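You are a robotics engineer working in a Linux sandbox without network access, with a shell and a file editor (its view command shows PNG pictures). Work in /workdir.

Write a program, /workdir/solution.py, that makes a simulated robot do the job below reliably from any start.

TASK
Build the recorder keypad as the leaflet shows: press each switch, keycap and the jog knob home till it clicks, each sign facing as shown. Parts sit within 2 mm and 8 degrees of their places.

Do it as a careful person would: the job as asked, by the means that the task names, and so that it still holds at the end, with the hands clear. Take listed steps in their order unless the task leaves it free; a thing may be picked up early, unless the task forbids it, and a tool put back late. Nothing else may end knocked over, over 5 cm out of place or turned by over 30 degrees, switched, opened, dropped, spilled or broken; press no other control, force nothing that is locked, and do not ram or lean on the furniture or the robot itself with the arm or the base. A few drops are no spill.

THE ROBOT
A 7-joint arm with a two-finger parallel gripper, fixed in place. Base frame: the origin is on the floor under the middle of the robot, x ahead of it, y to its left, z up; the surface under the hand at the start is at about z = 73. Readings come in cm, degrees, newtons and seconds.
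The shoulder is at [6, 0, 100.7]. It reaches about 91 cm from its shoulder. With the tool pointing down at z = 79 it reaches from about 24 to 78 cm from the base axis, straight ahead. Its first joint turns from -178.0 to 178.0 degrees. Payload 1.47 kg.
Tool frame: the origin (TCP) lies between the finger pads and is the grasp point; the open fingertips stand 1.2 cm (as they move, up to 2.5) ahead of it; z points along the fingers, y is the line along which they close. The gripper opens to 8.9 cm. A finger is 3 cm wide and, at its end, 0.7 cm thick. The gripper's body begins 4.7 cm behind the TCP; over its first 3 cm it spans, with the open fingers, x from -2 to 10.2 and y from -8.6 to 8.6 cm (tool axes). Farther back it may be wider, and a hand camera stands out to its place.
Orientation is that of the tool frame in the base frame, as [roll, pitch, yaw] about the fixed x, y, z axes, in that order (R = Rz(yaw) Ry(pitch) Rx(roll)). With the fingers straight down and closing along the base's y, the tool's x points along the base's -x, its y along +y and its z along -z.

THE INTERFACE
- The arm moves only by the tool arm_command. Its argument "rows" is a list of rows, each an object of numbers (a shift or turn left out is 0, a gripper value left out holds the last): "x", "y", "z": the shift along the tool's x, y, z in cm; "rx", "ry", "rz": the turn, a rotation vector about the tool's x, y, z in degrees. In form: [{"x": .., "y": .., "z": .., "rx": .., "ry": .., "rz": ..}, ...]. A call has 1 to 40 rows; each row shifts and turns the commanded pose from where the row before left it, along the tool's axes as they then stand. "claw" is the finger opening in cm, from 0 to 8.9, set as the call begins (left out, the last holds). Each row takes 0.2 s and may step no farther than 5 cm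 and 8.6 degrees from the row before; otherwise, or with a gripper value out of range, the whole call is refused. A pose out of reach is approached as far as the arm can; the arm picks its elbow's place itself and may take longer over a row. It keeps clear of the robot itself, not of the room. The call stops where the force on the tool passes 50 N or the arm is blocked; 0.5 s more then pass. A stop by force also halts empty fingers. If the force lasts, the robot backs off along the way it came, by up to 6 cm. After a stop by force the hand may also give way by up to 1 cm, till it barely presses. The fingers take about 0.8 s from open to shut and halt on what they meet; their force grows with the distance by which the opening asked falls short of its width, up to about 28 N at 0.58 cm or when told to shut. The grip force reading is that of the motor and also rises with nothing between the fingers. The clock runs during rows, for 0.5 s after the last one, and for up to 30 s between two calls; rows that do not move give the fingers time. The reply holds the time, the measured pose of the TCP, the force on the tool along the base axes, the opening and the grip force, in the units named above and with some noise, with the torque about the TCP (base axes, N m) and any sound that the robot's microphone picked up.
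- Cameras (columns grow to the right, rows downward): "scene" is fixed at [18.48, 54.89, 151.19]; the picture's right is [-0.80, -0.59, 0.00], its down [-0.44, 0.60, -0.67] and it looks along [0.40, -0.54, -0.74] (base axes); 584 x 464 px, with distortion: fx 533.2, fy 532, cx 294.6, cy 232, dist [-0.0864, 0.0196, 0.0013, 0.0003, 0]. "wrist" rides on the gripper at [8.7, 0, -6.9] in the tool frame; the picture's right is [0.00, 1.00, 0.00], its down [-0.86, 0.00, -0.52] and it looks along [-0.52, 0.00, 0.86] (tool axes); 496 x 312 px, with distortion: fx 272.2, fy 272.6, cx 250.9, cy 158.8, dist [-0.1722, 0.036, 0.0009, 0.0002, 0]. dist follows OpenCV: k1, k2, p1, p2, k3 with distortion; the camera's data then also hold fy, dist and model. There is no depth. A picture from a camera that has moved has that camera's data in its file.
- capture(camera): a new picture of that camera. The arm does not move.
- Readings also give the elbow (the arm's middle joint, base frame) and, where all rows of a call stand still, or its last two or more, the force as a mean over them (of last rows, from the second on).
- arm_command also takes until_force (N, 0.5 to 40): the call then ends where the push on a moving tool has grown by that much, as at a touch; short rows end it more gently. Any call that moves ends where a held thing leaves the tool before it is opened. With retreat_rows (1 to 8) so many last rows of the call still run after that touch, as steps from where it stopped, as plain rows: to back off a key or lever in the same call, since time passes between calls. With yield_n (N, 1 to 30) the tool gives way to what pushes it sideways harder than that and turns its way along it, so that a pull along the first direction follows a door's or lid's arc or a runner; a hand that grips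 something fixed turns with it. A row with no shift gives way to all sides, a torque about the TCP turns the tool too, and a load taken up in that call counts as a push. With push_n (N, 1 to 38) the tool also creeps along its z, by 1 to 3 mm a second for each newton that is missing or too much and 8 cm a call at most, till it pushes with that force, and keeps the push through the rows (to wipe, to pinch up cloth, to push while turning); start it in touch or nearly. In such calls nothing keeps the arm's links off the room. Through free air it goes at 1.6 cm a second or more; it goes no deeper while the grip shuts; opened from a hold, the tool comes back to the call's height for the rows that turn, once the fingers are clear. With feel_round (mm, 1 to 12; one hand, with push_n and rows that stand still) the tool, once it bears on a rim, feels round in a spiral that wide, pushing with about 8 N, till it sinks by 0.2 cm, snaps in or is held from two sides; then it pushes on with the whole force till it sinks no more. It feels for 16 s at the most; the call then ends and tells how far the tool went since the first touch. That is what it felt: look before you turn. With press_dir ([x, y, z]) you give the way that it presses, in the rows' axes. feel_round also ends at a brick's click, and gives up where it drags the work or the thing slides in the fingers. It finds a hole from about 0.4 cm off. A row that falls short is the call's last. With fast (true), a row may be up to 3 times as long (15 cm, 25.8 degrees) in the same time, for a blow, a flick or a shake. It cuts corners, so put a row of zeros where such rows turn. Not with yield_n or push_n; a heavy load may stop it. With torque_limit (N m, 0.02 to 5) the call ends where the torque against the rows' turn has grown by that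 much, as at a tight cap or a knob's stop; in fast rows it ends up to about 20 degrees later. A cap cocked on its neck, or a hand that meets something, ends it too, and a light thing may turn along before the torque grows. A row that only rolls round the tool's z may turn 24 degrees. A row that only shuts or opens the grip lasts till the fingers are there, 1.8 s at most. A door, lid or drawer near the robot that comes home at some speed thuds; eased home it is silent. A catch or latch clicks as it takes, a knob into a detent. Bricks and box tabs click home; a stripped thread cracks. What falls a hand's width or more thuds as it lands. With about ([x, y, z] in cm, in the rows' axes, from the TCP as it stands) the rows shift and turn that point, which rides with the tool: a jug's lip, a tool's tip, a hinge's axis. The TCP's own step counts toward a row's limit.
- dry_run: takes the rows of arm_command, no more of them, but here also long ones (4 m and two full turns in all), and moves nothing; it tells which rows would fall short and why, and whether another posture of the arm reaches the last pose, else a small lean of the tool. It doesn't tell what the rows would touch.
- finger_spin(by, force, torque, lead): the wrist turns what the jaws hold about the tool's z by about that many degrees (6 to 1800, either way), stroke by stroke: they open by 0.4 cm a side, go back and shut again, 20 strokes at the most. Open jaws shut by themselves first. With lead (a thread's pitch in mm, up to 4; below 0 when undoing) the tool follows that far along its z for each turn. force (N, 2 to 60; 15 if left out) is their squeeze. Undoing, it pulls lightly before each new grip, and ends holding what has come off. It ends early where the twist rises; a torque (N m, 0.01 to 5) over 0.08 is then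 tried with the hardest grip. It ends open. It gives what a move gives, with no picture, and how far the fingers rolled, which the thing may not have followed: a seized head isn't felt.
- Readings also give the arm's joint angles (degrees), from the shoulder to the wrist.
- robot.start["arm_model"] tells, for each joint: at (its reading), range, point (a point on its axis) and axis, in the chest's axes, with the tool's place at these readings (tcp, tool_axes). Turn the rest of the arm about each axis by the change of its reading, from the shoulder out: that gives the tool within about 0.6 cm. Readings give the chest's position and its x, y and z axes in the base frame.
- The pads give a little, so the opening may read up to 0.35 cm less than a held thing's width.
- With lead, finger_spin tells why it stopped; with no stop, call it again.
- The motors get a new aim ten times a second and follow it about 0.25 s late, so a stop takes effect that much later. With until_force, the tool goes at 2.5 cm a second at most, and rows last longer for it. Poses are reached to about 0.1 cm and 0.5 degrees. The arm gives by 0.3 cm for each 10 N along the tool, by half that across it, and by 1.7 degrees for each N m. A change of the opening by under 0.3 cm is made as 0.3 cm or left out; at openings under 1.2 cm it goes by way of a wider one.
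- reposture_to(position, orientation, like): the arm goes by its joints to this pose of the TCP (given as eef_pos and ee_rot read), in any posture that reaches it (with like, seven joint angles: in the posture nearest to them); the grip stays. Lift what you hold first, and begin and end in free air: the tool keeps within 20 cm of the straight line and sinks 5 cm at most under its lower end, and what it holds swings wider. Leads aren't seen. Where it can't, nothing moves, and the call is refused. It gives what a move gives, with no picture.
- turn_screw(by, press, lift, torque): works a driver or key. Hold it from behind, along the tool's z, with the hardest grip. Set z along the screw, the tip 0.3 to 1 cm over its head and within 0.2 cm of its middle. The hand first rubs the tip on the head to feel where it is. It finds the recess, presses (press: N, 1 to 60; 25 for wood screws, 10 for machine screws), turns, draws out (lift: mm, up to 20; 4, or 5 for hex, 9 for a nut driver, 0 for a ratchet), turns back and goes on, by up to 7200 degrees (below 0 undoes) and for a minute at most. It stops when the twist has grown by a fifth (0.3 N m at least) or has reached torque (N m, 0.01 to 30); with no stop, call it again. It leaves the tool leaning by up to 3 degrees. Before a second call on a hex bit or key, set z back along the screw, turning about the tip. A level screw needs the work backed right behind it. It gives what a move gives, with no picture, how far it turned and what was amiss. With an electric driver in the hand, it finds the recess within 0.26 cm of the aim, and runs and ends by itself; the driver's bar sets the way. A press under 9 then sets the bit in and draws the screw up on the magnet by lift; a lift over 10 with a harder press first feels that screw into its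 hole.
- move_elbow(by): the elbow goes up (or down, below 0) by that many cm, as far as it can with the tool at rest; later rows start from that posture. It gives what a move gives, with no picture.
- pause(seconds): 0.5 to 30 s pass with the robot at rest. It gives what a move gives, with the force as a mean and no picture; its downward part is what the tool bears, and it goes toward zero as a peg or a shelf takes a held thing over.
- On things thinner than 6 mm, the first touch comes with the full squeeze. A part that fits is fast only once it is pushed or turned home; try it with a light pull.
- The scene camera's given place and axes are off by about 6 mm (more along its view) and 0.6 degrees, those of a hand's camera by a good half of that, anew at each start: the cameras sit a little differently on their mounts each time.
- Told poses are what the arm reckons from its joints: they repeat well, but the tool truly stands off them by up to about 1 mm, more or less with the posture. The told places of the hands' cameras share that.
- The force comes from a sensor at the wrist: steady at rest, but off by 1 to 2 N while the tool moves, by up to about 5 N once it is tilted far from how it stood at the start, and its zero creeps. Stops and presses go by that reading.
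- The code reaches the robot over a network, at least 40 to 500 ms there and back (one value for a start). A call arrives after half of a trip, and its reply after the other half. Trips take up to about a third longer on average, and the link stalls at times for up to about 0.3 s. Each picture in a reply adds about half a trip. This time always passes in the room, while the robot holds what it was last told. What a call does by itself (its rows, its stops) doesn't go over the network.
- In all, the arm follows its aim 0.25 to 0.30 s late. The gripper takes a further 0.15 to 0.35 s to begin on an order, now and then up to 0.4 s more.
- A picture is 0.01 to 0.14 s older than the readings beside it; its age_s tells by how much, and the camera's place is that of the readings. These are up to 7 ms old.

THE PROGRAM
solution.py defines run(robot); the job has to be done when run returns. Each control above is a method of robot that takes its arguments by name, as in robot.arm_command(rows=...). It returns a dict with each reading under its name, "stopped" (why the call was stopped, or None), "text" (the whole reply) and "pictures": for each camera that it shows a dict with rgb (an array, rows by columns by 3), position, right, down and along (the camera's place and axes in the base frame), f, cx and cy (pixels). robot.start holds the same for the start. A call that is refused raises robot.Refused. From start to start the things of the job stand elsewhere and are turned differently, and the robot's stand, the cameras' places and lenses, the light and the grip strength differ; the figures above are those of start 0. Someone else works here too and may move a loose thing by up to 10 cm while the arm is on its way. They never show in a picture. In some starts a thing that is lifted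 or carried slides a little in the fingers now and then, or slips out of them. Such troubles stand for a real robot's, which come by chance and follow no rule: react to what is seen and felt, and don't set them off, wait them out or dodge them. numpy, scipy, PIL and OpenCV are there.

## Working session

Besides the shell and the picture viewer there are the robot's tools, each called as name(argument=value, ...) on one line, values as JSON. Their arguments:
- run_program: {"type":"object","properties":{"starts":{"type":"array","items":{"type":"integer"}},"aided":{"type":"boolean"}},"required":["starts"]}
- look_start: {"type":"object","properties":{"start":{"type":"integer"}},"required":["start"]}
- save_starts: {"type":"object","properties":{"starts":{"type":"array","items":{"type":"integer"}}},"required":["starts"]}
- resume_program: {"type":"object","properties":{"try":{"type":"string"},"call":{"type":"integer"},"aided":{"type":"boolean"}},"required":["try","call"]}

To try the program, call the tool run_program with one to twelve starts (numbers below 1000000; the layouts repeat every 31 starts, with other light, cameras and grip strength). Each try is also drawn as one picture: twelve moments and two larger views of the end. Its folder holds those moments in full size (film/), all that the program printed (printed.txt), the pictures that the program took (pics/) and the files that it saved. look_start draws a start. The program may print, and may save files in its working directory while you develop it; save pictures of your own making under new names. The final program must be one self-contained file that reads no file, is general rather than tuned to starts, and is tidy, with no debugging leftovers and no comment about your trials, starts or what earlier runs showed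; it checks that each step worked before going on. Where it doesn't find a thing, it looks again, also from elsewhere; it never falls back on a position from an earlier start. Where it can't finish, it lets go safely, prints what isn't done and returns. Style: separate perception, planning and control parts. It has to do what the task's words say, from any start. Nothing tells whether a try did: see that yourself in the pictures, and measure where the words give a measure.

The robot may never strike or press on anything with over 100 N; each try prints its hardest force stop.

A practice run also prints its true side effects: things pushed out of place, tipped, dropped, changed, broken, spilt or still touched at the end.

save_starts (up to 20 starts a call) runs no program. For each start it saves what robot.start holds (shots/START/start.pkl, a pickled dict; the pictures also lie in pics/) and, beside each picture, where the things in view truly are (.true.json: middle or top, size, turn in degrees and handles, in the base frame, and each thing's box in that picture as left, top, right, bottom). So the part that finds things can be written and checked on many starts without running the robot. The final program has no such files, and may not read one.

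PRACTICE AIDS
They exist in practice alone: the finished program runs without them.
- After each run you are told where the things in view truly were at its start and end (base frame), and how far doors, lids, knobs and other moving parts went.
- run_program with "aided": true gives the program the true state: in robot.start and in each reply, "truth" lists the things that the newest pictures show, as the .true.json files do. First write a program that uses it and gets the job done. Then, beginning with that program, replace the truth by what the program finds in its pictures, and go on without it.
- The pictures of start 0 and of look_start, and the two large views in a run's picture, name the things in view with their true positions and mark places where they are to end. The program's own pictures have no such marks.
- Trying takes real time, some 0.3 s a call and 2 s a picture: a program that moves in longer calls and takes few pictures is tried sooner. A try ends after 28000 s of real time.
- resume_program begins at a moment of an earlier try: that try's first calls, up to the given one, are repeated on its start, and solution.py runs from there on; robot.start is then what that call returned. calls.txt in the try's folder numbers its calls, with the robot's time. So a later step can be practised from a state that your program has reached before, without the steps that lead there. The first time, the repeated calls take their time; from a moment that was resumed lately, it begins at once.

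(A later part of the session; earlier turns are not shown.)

View /workdir/tmp/m.png

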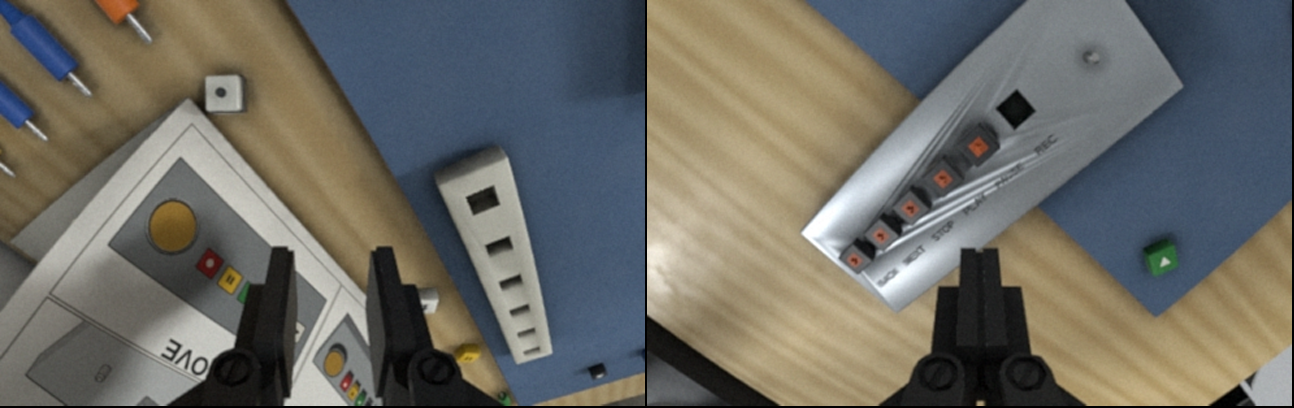

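```bash
cd /workdir && ls && ls src dev && wc -l src/*.py
```

```text
dev
pics
runs
shots
solution.py
src
start0
tmp
dev:
base0.py
build.sh
calls.py
collect.py
data.py
exp.py
lib.py
mont.py
parts.py
recs.py
replay.py
t_scene.py
tr.sh
trace.py
ts.sh

src:
a_geometry.py
b_picture.py
b_scene.py
c_parts.py
c_search.py
c_world.py
d_kinematics.py
e_room.py
f_grasp.py
g_arm.py
h_job.py
  216 src/a_geometry.py
  111 src/b_picture.py
  227 src/b_scene.py
  280 src/c_parts.py
  187 src/c_search.py
   63 src/c_world.py
   84 src/d_kinematics.py
  108 src/e_room.py
  178 src/f_grasp.py
   93 src/g_arm.py
  254 src/h_job.py
 1801 total
```

```bash
cd /workdir && cat src/a_geometry.py src/b_picture.py src/b_scene.py
```

```text
"""Builds the recorder keypad: six switches, six keycaps and the jog knob, in the leaflet's order.

Lengths are in cm, angles in degrees, and poses are 4 x 4 matrices in the base frame.
The file has four parts: geometry, perception, planning and control.
"""
import contextlib
import itertools
from dataclasses import dataclass, field
from functools import cached_property

import cv2
import numpy as np
from scipy import ndimage
from scipy.spatial import KDTree
from scipy.spatial.transform import Rotation

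DESK_Z = 73.0
DESK_HALF_WIDTH = 46.0

# Half sizes of the things on the desk.
BOARD_HALF = np.array([32.0, 12.0, 0.4])
HOLDER_HALF = np.array([12.0, 1.7, 0.6])
LEAFLET_HALF = np.array([16.0, 21.0, 2.5])    # up the sheet, across it, and the stand behind it
LEAFLET_SLOPE = 57.0
POCKET_PLACES = [np.array([4.0 * i - 10, 0.0, 0.0]) for i in range(6)]
POCKET_DEPTH = 0.8
BOARD_Z = DESK_Z + 2 * BOARD_HALF[2]

# The case, measured from the middle of its top.
CASE_HALF = np.array([10.5, 4.0, 1.1])
HOLE_HALF = 0.71
KEY_PLACES = [np.array([-8.6 + 2.4 * i, 0.6, 0.0]) for i in range(6)]
SHAFT_PLACE = np.array([7.65, 0.2, 0.0])

# The leaflet's steps: the switches and then the caps from left to right, and the knob last.
CAPS = ("white", "blue", "black", "green", "yellow", "red")
STEPS = [*zip(["switch"] * 6, KEY_PLACES), *zip(CAPS, KEY_PLACES), ("knob", SHAFT_PLACE)]


@dataclass(frozen=True)
class Fit:
    """How a kind of part is gripped and goes into its place. Heights count from its foot."""
    width: float
    band: tuple      # the heights between which its sides can be gripped
    tip: float       # the height of the fingertips that put it in
    period: int      # it is the same when turned by this much
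    home: float      # its foot over the case's top once it has clicked
    loose: float     # how much higher it sits before the click
    entry: float     # how much higher it stands when it misses its seat
    settles: int     # let go at up to this tilt, it comes to stand upright


FITS = {"switch": Fit(1.56, (0.8, 1.6), 0.97, 90, -0.8, 0.1, 0.46, 0),
        "knob": Fit(4.2, (0.0, 1.5), 0.25, 30, 0.1, 0.1, 1.0, 35),
        **{cap: Fit(1.8, (0.0, 1.1), 0.2, period, 0.8, 0.2, 0.4, 30)
           for cap, period in zip(CAPS, (360, 360, 90, 360, 180, 90))}}

CAMERA_IN_TOOL = np.array([8.7, 0.0, -6.9])
FINGER_HALF_WIDTH = 1.5
TRAVEL_HEIGHT = 6.8    # of the hand's lowest point, over the desk
TRAVEL_STEP = 3.5
LEAST_ROOM = 0.09
PROBES = 14
SEATING_FORCE = 7
PRESS_FORCES = (9, 14, 18, 22, 26, 30)
REGRASP_COST = 5.0
ATTEMPTS = 14    # handlings for one step, before it is given up
FINGER_GAPS = ((0.45, 0.0), (0.22, 0.7))    # beside a part as they come down, and what each choice costs

# ======================================================================================
# Geometry
# ======================================================================================

X, Y, Z = np.eye(3)
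QUARTERS = (0, 90, 180, 270)


def unit(vector):
    return vector / np.linalg.norm(vector, axis=-1, keepdims=True)


def wrap(angle, period=360.0):
    return (angle + period / 2) % period - period / 2


def turn(rotation_vector):
    return Rotation.from_rotvec(rotation_vector, degrees=True).as_matrix()


def turn_vector(rotation):
    return Rotation.from_matrix(rotation).as_rotvec(degrees=True)


def swing(start, end):
    """The rotation vector of the shortest turn that takes one direction to another."""
    axis = np.cross(start, end)
    sine = np.linalg.norm(axis)
    angle = np.degrees(np.arctan2(sine, start @ end))
    return (axis / sine if sine > 1e-9 else X) * angle


def bearing(vector):
    return np.degrees(np.arctan2(vector[1], vector[0]))


def tilt_of(pose):
    return np.degrees(np.arccos(np.clip(pose[2, 2], -1, 1)))


def make_pose(rotation=np.eye(3), position=(0, 0, 0)):
    pose = np.eye(4)
    pose[:3, :3], pose[:3, 3] = rotation, position
    return pose


def inverse(pose):
    return make_pose(pose[:3, :3].T, -pose[:3, :3].T @ pose[:3, 3])


def apply(pose, points):
    return np.asarray(points) @ pose[:3, :3].T + pose[:3, 3]


def shifted(pose, shift):
    return make_pose(pose[:3, :3], pose[:3, 3] + shift)


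def nudged(pose, twist):
    """The pose moved by a shift (cm) and a turn (radians), both in its own axes."""
    return pose @ make_pose(turn(np.degrees(twist[3:])), twist[:3])


def twist_between(start, end):
    """The inverse of nudged."""
    change = inverse(start) @ end
    return np.r_[change[:3, 3], np.radians(turn_vector(change[:3, :3]))]


def pointing_down(heading, pitch=0.0):
    """Tool axes with the camera's side toward `heading`; a positive pitch raises the camera."""
    return turn(heading * Z) @ np.diag([1.0, -1.0, -1.0]) @ turn(pitch * Y)


def rectangle(half_x, half_y, z=0.0, x=0.0, y=0.0):
    """Corners, counter-clockwise seen from above."""
    return np.array([[x + i * half_x, y + j * half_y, z]
                     for i, j in ((-1, -1), (1, -1), (1, 1), (-1, 1))])


def disc(radius, z, corners=12):
    angles = np.linspace(0, 2 * np.pi, corners, endpoint=False)
    return np.column_stack([radius * np.cos(angles), radius * np.sin(angles), np.full(corners, z)])


def square(half, z):
    return rectangle(half, half, z)


@dataclass
class Block:
    """A box that the hand has to keep clear of."""
    pose: np.ndarray
    half: np.ndarray

    def distance(self, points):
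        excess = np.abs(apply(inverse(self.pose), points)) - self.half
        return np.linalg.norm(np.maximum(excess, 0), axis=-1) + np.minimum(excess.max(axis=-1), 0)

    def corners(self):
        return apply(self.pose, lattice(*np.outer(self.half, [-1, 1])))

    def top_under(self, points):
        """The height of its top under each point; the desk's where a point is not over it."""
        local = apply(inverse(self.pose), points)
        over = np.all(np.abs(local[..., :2]) < self.half[:2], axis=-1)
        return np.where(over, points[..., 2] - local[..., 2] + self.half[2], DESK_Z)


def clearance(points, blocks):
    """The least distance from each set of points (..., n, 3) to the desk and the blocks."""
    distance = points[..., 2] - DESK_Z
    for block in blocks:
        distance = np.minimum(distance, block.distance(points))
    return distance.min(axis=-1)


def tip_depth(opening):
    """How far the fingertips stand ahead of the TCP; they swing on links of 5.5 cm."""
    return np.sqrt(5.5 ** 2 - ((opening - 1.8) / 2) ** 2) - 3.0


def lattice(*axes):
    return np.array(list(itertools.product(*axes)), float)


def finger_points(opening):
    """Points on the two fingers, which thicken 0.8 cm behind their tips; z counts from the tips."""
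    across = np.linspace(-FINGER_HALF_WIDTH, FINGER_HALF_WIDTH, 13)
    rims = across[[0, -1]]
    one = np.vstack([lattice(across, [0, 0.66], [0]), lattice(rims, [0, 0.68], [-0.27, -0.54, -0.8]),
                     lattice(across, [1.33], [-0.8]), lattice(across[::2], [1.0], [-0.8]),
                     lattice(across[2:-2:2], [1.33], [-1.4, -2.2]),
                     lattice(rims, [0, 1.33], [-1.1, -1.4, -1.8, -2.3, -2.9, -3.6])]) + opening / 2 * Y
    return np.vstack([one, one * [1, -1, 1]])


def body_points(opening):
    """Points on the knuckles, the body and the camera; z counts from the fingertips."""
    knuckle = opening / 2 + 4.2
    body = np.vstack([lattice([-2, 2], [-knuckle, 0, knuckle], [-4.7, -8]),
                      lattice([6.5, 10.2], [-3, 0, 3], [-4.9, -9]),
                      lattice([-4.2, 4.2], [-5.5, 0, 5.5], [-9, -14]),
                      lattice([-7.5, 5], [-4.5, 4.5], [-14, -20])]) - tip_depth(opening) * Z
    return np.vstack([body, lattice([-1.9, 1.9], [1.6 - knuckle, knuckle - 1.6], [-4.4])])


# ======================================================================================
# Perception: pictures and colours
# ======================================================================================

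BOARD_TONES = np.array([0.44, -0.02, 4.56], np.float32)
WOOD_TONES = np.array([-0.36, 0.07, 4.95], np.float32)


def tones(rgb):
    """Log colour as (blue over red, green over both, brightness)."""
    mix = np.array([[-1, 0, 1], [-0.5, 1, -0.5], [1 / 3, 1 / 3, 1 / 3]], np.float32)
    return np.log(np.asarray(rgb, np.float32) + 8) @ mix.T


def blur(image, sigma):
    return cv2.GaussianBlur(image.astype(np.float32), (0, 0), sigma)


def spread(image, weight, sigma):
    """Smooths an image by its weighted pixels alone, which also fills in the others."""
    weight = weight.astype(np.float32)
    overall = (image * weight[..., None]).sum(axis=(0, 1)) / (weight.sum() + 1e-6)
    return ((blur(image * weight[..., None], sigma) + 1e-3 * overall)
            / (blur(weight, sigma)[..., None] + 1e-3))


def sample(image, pixels):
    """Image values at (rows, columns, 2) pixel places; zero outside the image."""
    return cv2.remap(image, pixels.astype(np.float32), None, cv2.INTER_LINEAR)


def colour_cast(pictures):
    """The shift in tone that best explains both the board's blue and the desk's brown."""
    seen = np.vstack([tones(blur(picture.rgb, 1.5))[picture.free > 0][::7] for picture in pictures])
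    bins = np.linspace(-0.6, 0.6, 121), np.linspace(-0.2, 0.2, 81)
    votes = np.prod([ndimage.gaussian_filter(np.histogram2d(*(seen - surface)[:, :2].T, bins)[0], 2)
                     for surface in (BOARD_TONES, WOOD_TONES)], axis=0)
    best = np.unravel_index(votes.argmax(), votes.shape)
    return np.float32([*(edges[k:k + 2].mean() for edges, k in zip(bins, best)), 0])


@dataclass
class Calibration:
    """How the hand's camera truly sits, relative to where it is told to be, and how it tints."""
    correction: np.ndarray = field(default_factory=make_pose)
    margin: int = 12    # pixels by which the fingers may be off in a picture
    cast: np.ndarray = None


class Picture:
    """A picture of the hand's camera, with its lens and its place."""

    def __init__(self, data, tool, opening, calibration):
        self.rgb = data["rgb"].astype(np.float32)
        axes = np.column_stack([data["right"], data["down"], data["along"]])
        self.told = make_pose(Rotation.from_matrix(axes).as_matrix(), data["position"])
        self.focal = np.array([data["f"], data.get("fy", data["f"])])
        self.centre = np.array([data["cx"], data["cy"]])
        self.distortion = data.get("dist", np.zeros(5))
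        self.tool, self.calibration = tool, calibration
        self.free = self._beside_fingers(opening)

    @property
    def camera(self):
        return self.told @ self.calibration.correction

    def pixels(self, points):
        """Pixel places of points given in the camera's axes."""
        k1, k2, p1, p2, k3 = self.distortion
        x, y = np.moveaxis(points[..., :2] / np.maximum(points[..., 2:], 0.5), -1, 0)
        r2 = x * x + y * y
        capped = np.minimum(r2, 2.5)
        radial = 1 + capped * (k1 + capped * (k2 + capped * k3))
        return np.stack([x * radial + 2 * p1 * x * y + p2 * (r2 + 2 * x * x),
                         y * radial + 2 * p2 * x * y + p1 * (r2 + 2 * y * y)],
                        axis=-1) * self.focal + self.centre

    def project(self, points):
        return self.pixels(apply(inverse(self.camera), points))

    def outline(self, points):
        return cv2.convexHull(np.round(self.project(points)).astype(np.int32))

    def shows(self, point):
        around = self.project(point + rectangle(0.7, 0.7))
        return sample(self.free, around[None]).min() > 0.99

    def _beside_fingers(self, opening):
        hidden = np.zeros(self.rgb.shape[:2], np.uint8)
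        width = [-FINGER_HALF_WIDTH, FINGER_HALF_WIDTH]
        finger = np.vstack([lattice(width, [0, 0.7], [0]), lattice(width, [0, 1.5], [-1.6, -4.6])])
        knuckle = np.vstack([lattice([-1.9, 1.9], [0.2, 1.9], [-3.2]),
                             lattice([-1.9, 1.9], [-0.6, 4.6], [-6.8])])
        for piece, side in itertools.product((finger, knuckle), (1, -1)):
            points = (piece + [0, opening / 2, tip_depth(opening)]) * [1, side, 1]
            cv2.fillConvexPoly(hidden, self.outline(apply(self.tool, points)), 1)
        size = 2 * self.calibration.margin + 1
        return 1 - cv2.dilate(hidden, np.ones((size, size), np.uint8)).astype(np.float32)

    @cached_property
    def tones(self):
        """Without the colour cast and the broad shadows, for which board and desk are the reference."""
        raw = tones(blur(self.rgb, 0.7)) - self.calibration.cast
        small = raw[::4, ::4]
        offset = small - np.where(small[..., :1] > 0, BOARD_TONES, WOOD_TONES)
        known = (self.free[::4, ::4] > 0) & np.all(np.abs(offset) < (0.16, 0.05, 0.9), axis=-1)
        light = spread(offset, ndimage.binary_erosion(known), 7)
        raw[..., 2] -= cv2.resize(light[..., 2], raw.shape[1::-1])
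        return raw


# ======================================================================================
# Perception: the work board, the holder, the leaflet and the case
# ======================================================================================


def rim(corners, spacing, undercut=0.02):
    """Points along a level outline, each with the direction in which the side below it faces."""
    rows = []
    for start, end in zip(corners, np.roll(corners, -1, axis=0)):
        length = np.linalg.norm(end - start)
        along, margin = (end - start) / length, min(0.4, length / 4)
        for distance in np.linspace(margin, length - margin, max(3, round(length / spacing))):
            rows.append(np.r_[start + distance * along, np.cross(along, Z) - undercut * Z])
    return np.array(rows)


def measure_edges(picture, pose, edges, reach):
    """Finds the rim points that stand out against what lies behind them.

    Gives those points, where they are seen, the direction of search in the picture, and how many
    points were looked for.
    """
    eye = apply(inverse(pose), picture.camera[:3, 3])
    edges = edges[np.sum((eye - edges[:, :3]) * edges[:, 3:], axis=1) < -0.6]
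    points, outward = edges[:, :3], edges[:, 3:]
    if not len(points):
        return points, np.zeros((0, 2)), np.zeros((0, 2)), 0
    pixels = picture.project(apply(pose, points))
    along = unit(picture.project(apply(pose, points + 0.05 * np.cross(Z, outward))) - pixels)
    across = along[:, ::-1] * [1, -1]
    steps = np.arange(-reach - 1, reach + 1.1, 0.5)
    lines = pixels[:, None] + steps[:, None] * across[:, None]
    profile = np.mean([sample(picture.rgb, lines + k * along[:, None]) for k in range(-3, 4)], axis=0)
    slope = np.linalg.norm(ndimage.gaussian_filter1d(profile, 1.6, axis=1, order=1), axis=-1)
    peak = 2 + np.argmax((slope * np.exp(-0.5 * (steps / reach) ** 2))[:, 2:-2], axis=1)
    rows = np.arange(len(peak))
    peak += np.argmax([slope[rows, peak + k] for k in (-1, 0, 1)], axis=0) - 1
    before, top, after = (slope[rows, peak + k] for k in (-1, 0, 1))
    offset = steps[peak] + 0.25 * (after - before) / np.maximum(2 * top - before - after, 1e-6)
    in_view = sample(picture.free, lines).min(axis=1) > 0.99
    good = in_view & (top > 2.5) & (top >= np.maximum(before, after))
    return points[good], (pixels + offset[:, None] * across)[good], across[good], in_view.sum()


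def fit_edges(pictures, pose, edges, leeway, reaches=(8, 4, 2.5), calibrate=False):
    """Moves a pose till its edges match the pictures; with `calibrate`, the camera moves too.

    `leeway` tells how far each of the pose's six values may be off. Gives the pose and the
    share of the points in view that match.
    """
    start, calibration = pose, pictures[0].calibration
    leeway = np.r_[leeway, [0.4] * 3, [0.01] * 3] if calibrate else np.asarray(leeway)

    def misfit(change, measured):
        correction = nudged(calibration.correction, change[6:]) if calibrate else calibration.correction
        moved = nudged(pose, change[:6])
        return np.concatenate([
            np.sum((picture.pixels(apply(inverse(picture.told @ correction) @ moved, points)) - seen)
                   * across, axis=1) for picture, (points, seen, across, _) in zip(pictures, measured)])

    for reach in reaches:
        measured = [measure_edges(picture, pose, edges, reach) for picture in pictures]
        for scale in (reach / 2, reach / 3, reach / 5):
            error = misfit(np.zeros(len(leeway)), measured)
            slopes = np.column_stack([(misfit(step, measured) - error) / 1e-4
                                      for step in 1e-4 * np.eye(len(leeway))])
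            weighted = slopes.T / (scale ** 2 + error ** 2)
            gone = twist_between(start, pose)
            if calibrate:
                gone = np.r_[gone, twist_between(np.eye(4), calibration.correction)]
            change = -np.linalg.solve(weighted @ slopes + np.diag(leeway ** -2.0),
                                      weighted @ error + gone / leeway ** 2)
            pose = nudged(pose, change[:6])
            if calibrate:
                calibration.correction = nudged(calibration.correction, change[6:])
    matches = np.sum(np.abs(misfit(np.zeros(len(leeway)), measured)) < 1.0)
    return pose, matches / max(20, sum(count for *_, count in measured))


class Plan:
    """A grid over the desk on which pictures are laid out as if seen from above."""
    CELL = 0.3

    def __init__(self, low=(28.0, -66.0), high=(94.0, 66.0)):
        self.xy = np.stack(np.meshgrid(*(np.arange(a, b, self.CELL) for a, b in zip(low, high))), axis=-1)

    def points(self, z):
        return np.dstack([self.xy, np.full(self.xy.shape[:2], z)])

    def lay_out(self, pictures, images, z):
        """The mean of one image per picture, on the level z, and the weight of what was seen."""
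        total, weights = 0.0, 0.0
        points = self.points(z)
        for picture, image in zip(pictures, images):
            pixels = picture.project(points)
            nearness = (25 / np.linalg.norm(points - picture.camera[:3, 3], axis=-1)) ** 2
            weight = sample(picture.free, pixels) * nearness
            total, weights = total + weight * sample(image.astype(np.float32), pixels), weights + weight
        return (total / (weights + 1e-6)).astype(np.float32), weights

    def find(self, layout, z, pattern, radius, yaws, allowed=True):
        """The pose on the level z at which a pattern (a function of x and y) fits best."""
        steps = np.arange(-round(radius / self.CELL), round(radius / self.CELL) + 1) * self.CELL
        grid = np.stack(np.meshgrid(steps, steps), axis=-1)
        best, found = -np.inf, None
        for yaw in yaws:
            x, y = np.moveaxis(grid @ turn(yaw * Z)[:2, :2], -1, 0)
            score = cv2.filter2D(layout, -1, pattern(x, y).astype(np.float32), borderType=cv2.BORDER_REPLICATE)
            score = np.where(allowed, score, -np.inf)
            if score.max() > best:
                best = score.max()
                found = make_pose(turn(yaw * Z), self.points(z).reshape(-1, 3)[score.argmax()])
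        return found


def slab_pattern(half):
    """Rewards what fills a rectangle and penalises what goes on around it."""
    def pattern(x, y):
        outside = np.maximum(np.abs(x) - half[0], np.abs(y) - half[1])
        inside, around = outside < 0, (outside > 0.3) & (outside < 2.0)
        return inside / inside.sum() - around / around.sum()
    return pattern


def leaflet_pattern(x, y):
    """The sheet's pale foot, with bare desk before and beside it."""
    foot = (x > 0) & (x < 1.2) & (np.abs(y) < LEAFLET_HALF[1])
    bare = (x > -1.2) & (x < 1.2) & (np.abs(y) < LEAFLET_HALF[1] + 4) & ~foot
    return foot * 1.0 - bare


def is_pale(picture):
    return (np.abs(picture.tones[..., 0] - 0.04) < 0.22) & (picture.tones[..., 2] > 4.45)


def is_like(picture, surface):
    """The pixels that have a surface's colour, lit or in shadow."""
    return np.all(np.abs(picture.tones - surface * (1.1, 1.1, 0.93)) < (0.21, 0.07, 0.8), axis=-1)


def find_board(pictures):
    """The middle of the blue board's top; its x runs along the board and its y away from the robot."""
    plan = Plan()
    blue, seen = plan.lay_out(pictures, [is_like(picture, BOARD_TONES) for picture in pictures], BOARD_Z)
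    if blue.sum() * Plan.CELL ** 2 < 1.5 * BOARD_HALF[0] * BOARD_HALF[1]:
        return None

    def pattern(x, y):
        return (np.abs(x) < BOARD_HALF[0]) & (np.abs(y) < BOARD_HALF[1])

    return plan.find(np.where(seen > 0, blue - 0.3, 0), BOARD_Z, pattern, 35, range(-150, -29, 2))


def key_edges(steps_done):
    """At each key, the rim of the hole, of the switch's orange plate or of the cap."""
    stages = [(square(HOLE_HALF, 0)[::-1], 0.12), (square(0.345, 0.86), 1.0), (square(0.875, 1.85), 0.1)]
    keys = [stages[(steps_done > key) + (steps_done > key + len(KEY_PLACES))] for key in range(len(KEY_PLACES))]
    return np.vstack([rim(place + outline, 0.4, undercut) for place, (outline, undercut) in zip(KEY_PLACES, keys)])


def case_edges(steps_done):
    return np.vstack([rim(rectangle(CASE_HALF[0] - 0.05, CASE_HALF[1] - 0.02, -0.06), 0.5), key_edges(steps_done)])


def find_case(pictures, steps_done):
    """The middle of the case's top; its x points to the knob's end."""
    plan, z = Plan(), BOARD_Z + 2 * CASE_HALF[2]
    layout, _ = plan.lay_out(pictures, map(is_pale, pictures), z)

    def pattern(x, y):
        keys = np.any([np.maximum(np.abs(x - a), np.abs(y - b)) < 0.7 for a, b, _ in KEY_PLACES], axis=0)
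        return slab_pattern(CASE_HALF)(x, y) - 0.25 * keys / keys.sum()

    rough = plan.find(layout, z, pattern, 14, range(0, 360, 4))
    pose, share = fit_edges(pictures, rough, case_edges(steps_done), (1, 1, 0.5, 0.04, 0.04, 0.1))
    return pose if share > 0.15 else None


def calibrate(pictures, circuit, case):
    """Finds how the camera sits, from views of the case with the hand turned ever farther.

    Gives the case's pose, or None if the views cannot be made to agree.
    """
    leeway = (1, 1, 0.12, 0.02, 0.02, 0.1)
    for first_reach in (9, 15, 22):
        pictures[0].calibration.correction, pose = np.eye(4), case
        for count in range(1, len(circuit) + 1):
            pose, _ = fit_edges(pictures + circuit[:count], shifted(pose, (case[2, 3] - pose[2, 3]) * Z),
                                case_edges(0), leeway, (first_reach, 7, 3), calibrate=True)
        pose, share = fit_edges(pictures + circuit, pose, case_edges(0), (1, 1, 1, 0.1, 0.1, 0.1),
                                (6, 4, 2.5, 2.5), calibrate=True)
        if share > 0.68:
            return pose
    return None


class Bench:
    """The things that stay where they are: the board, the switch holder and the leaflet."""

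    def __init__(self, pictures):
        plan, level = Plan(), (1, 1, 1e-4, 1e-5, 1e-5, 0.05)
        self.board, _ = fit_edges(pictures, find_board(pictures), rim(rectangle(*BOARD_HALF[:2]), 1), level)
        along, away, _ = np.moveaxis(apply(inverse(self.board), plan.points(DESK_Z)), -1, 0)
        pale = [is_pale(picture) for picture in pictures]

        z = BOARD_Z + 2 * HOLDER_HALF[2]
        rough = plan.find(plan.lay_out(pictures, pale, z)[0], z, slab_pattern(HOLDER_HALF), 15,
                          range(-180, 0, 3), (np.abs(away) < BOARD_HALF[1] + 3) & (np.abs(along) < 20))
        self.holder, _ = fit_edges(pictures, rough, rim(rectangle(*HOLDER_HALF[:2]), 0.7), level, (5, 2.5))

        facing = bearing(self.board[:3, 1])
        rough = plan.find(plan.lay_out(pictures, pale, DESK_Z)[0], DESK_Z, leaflet_pattern, 26,
                          facing + np.arange(-20, 20.1, 0.5),
                          (away > BOARD_HALF[1]) & (away < BOARD_HALF[1] + 14) & (np.abs(along) < 20))
        foot = lattice([0], np.arange(1 - LEAFLET_HALF[1], LEAFLET_HALF[1] - 1), [0], [1], [0], [0])
        self.leaflet, _ = fit_edges(pictures, rough, foot, (1, 1e-3, 1e-3, 1e-4, 1e-4, 0.05))

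    def blocks(self):
        sheet = self.leaflet @ make_pose(turn(-LEAFLET_SLOPE * Y)) @ make_pose(position=LEAFLET_HALF[0] * X)
        return {"board": block_under(self.board, BOARD_HALF), "holder": block_under(self.holder, HOLDER_HALF),
                "leaflet": block_under(sheet, LEAFLET_HALF)}


def block_under(top, half):
    return Block(top @ make_pose(position=-half[2] * Z), half)
```

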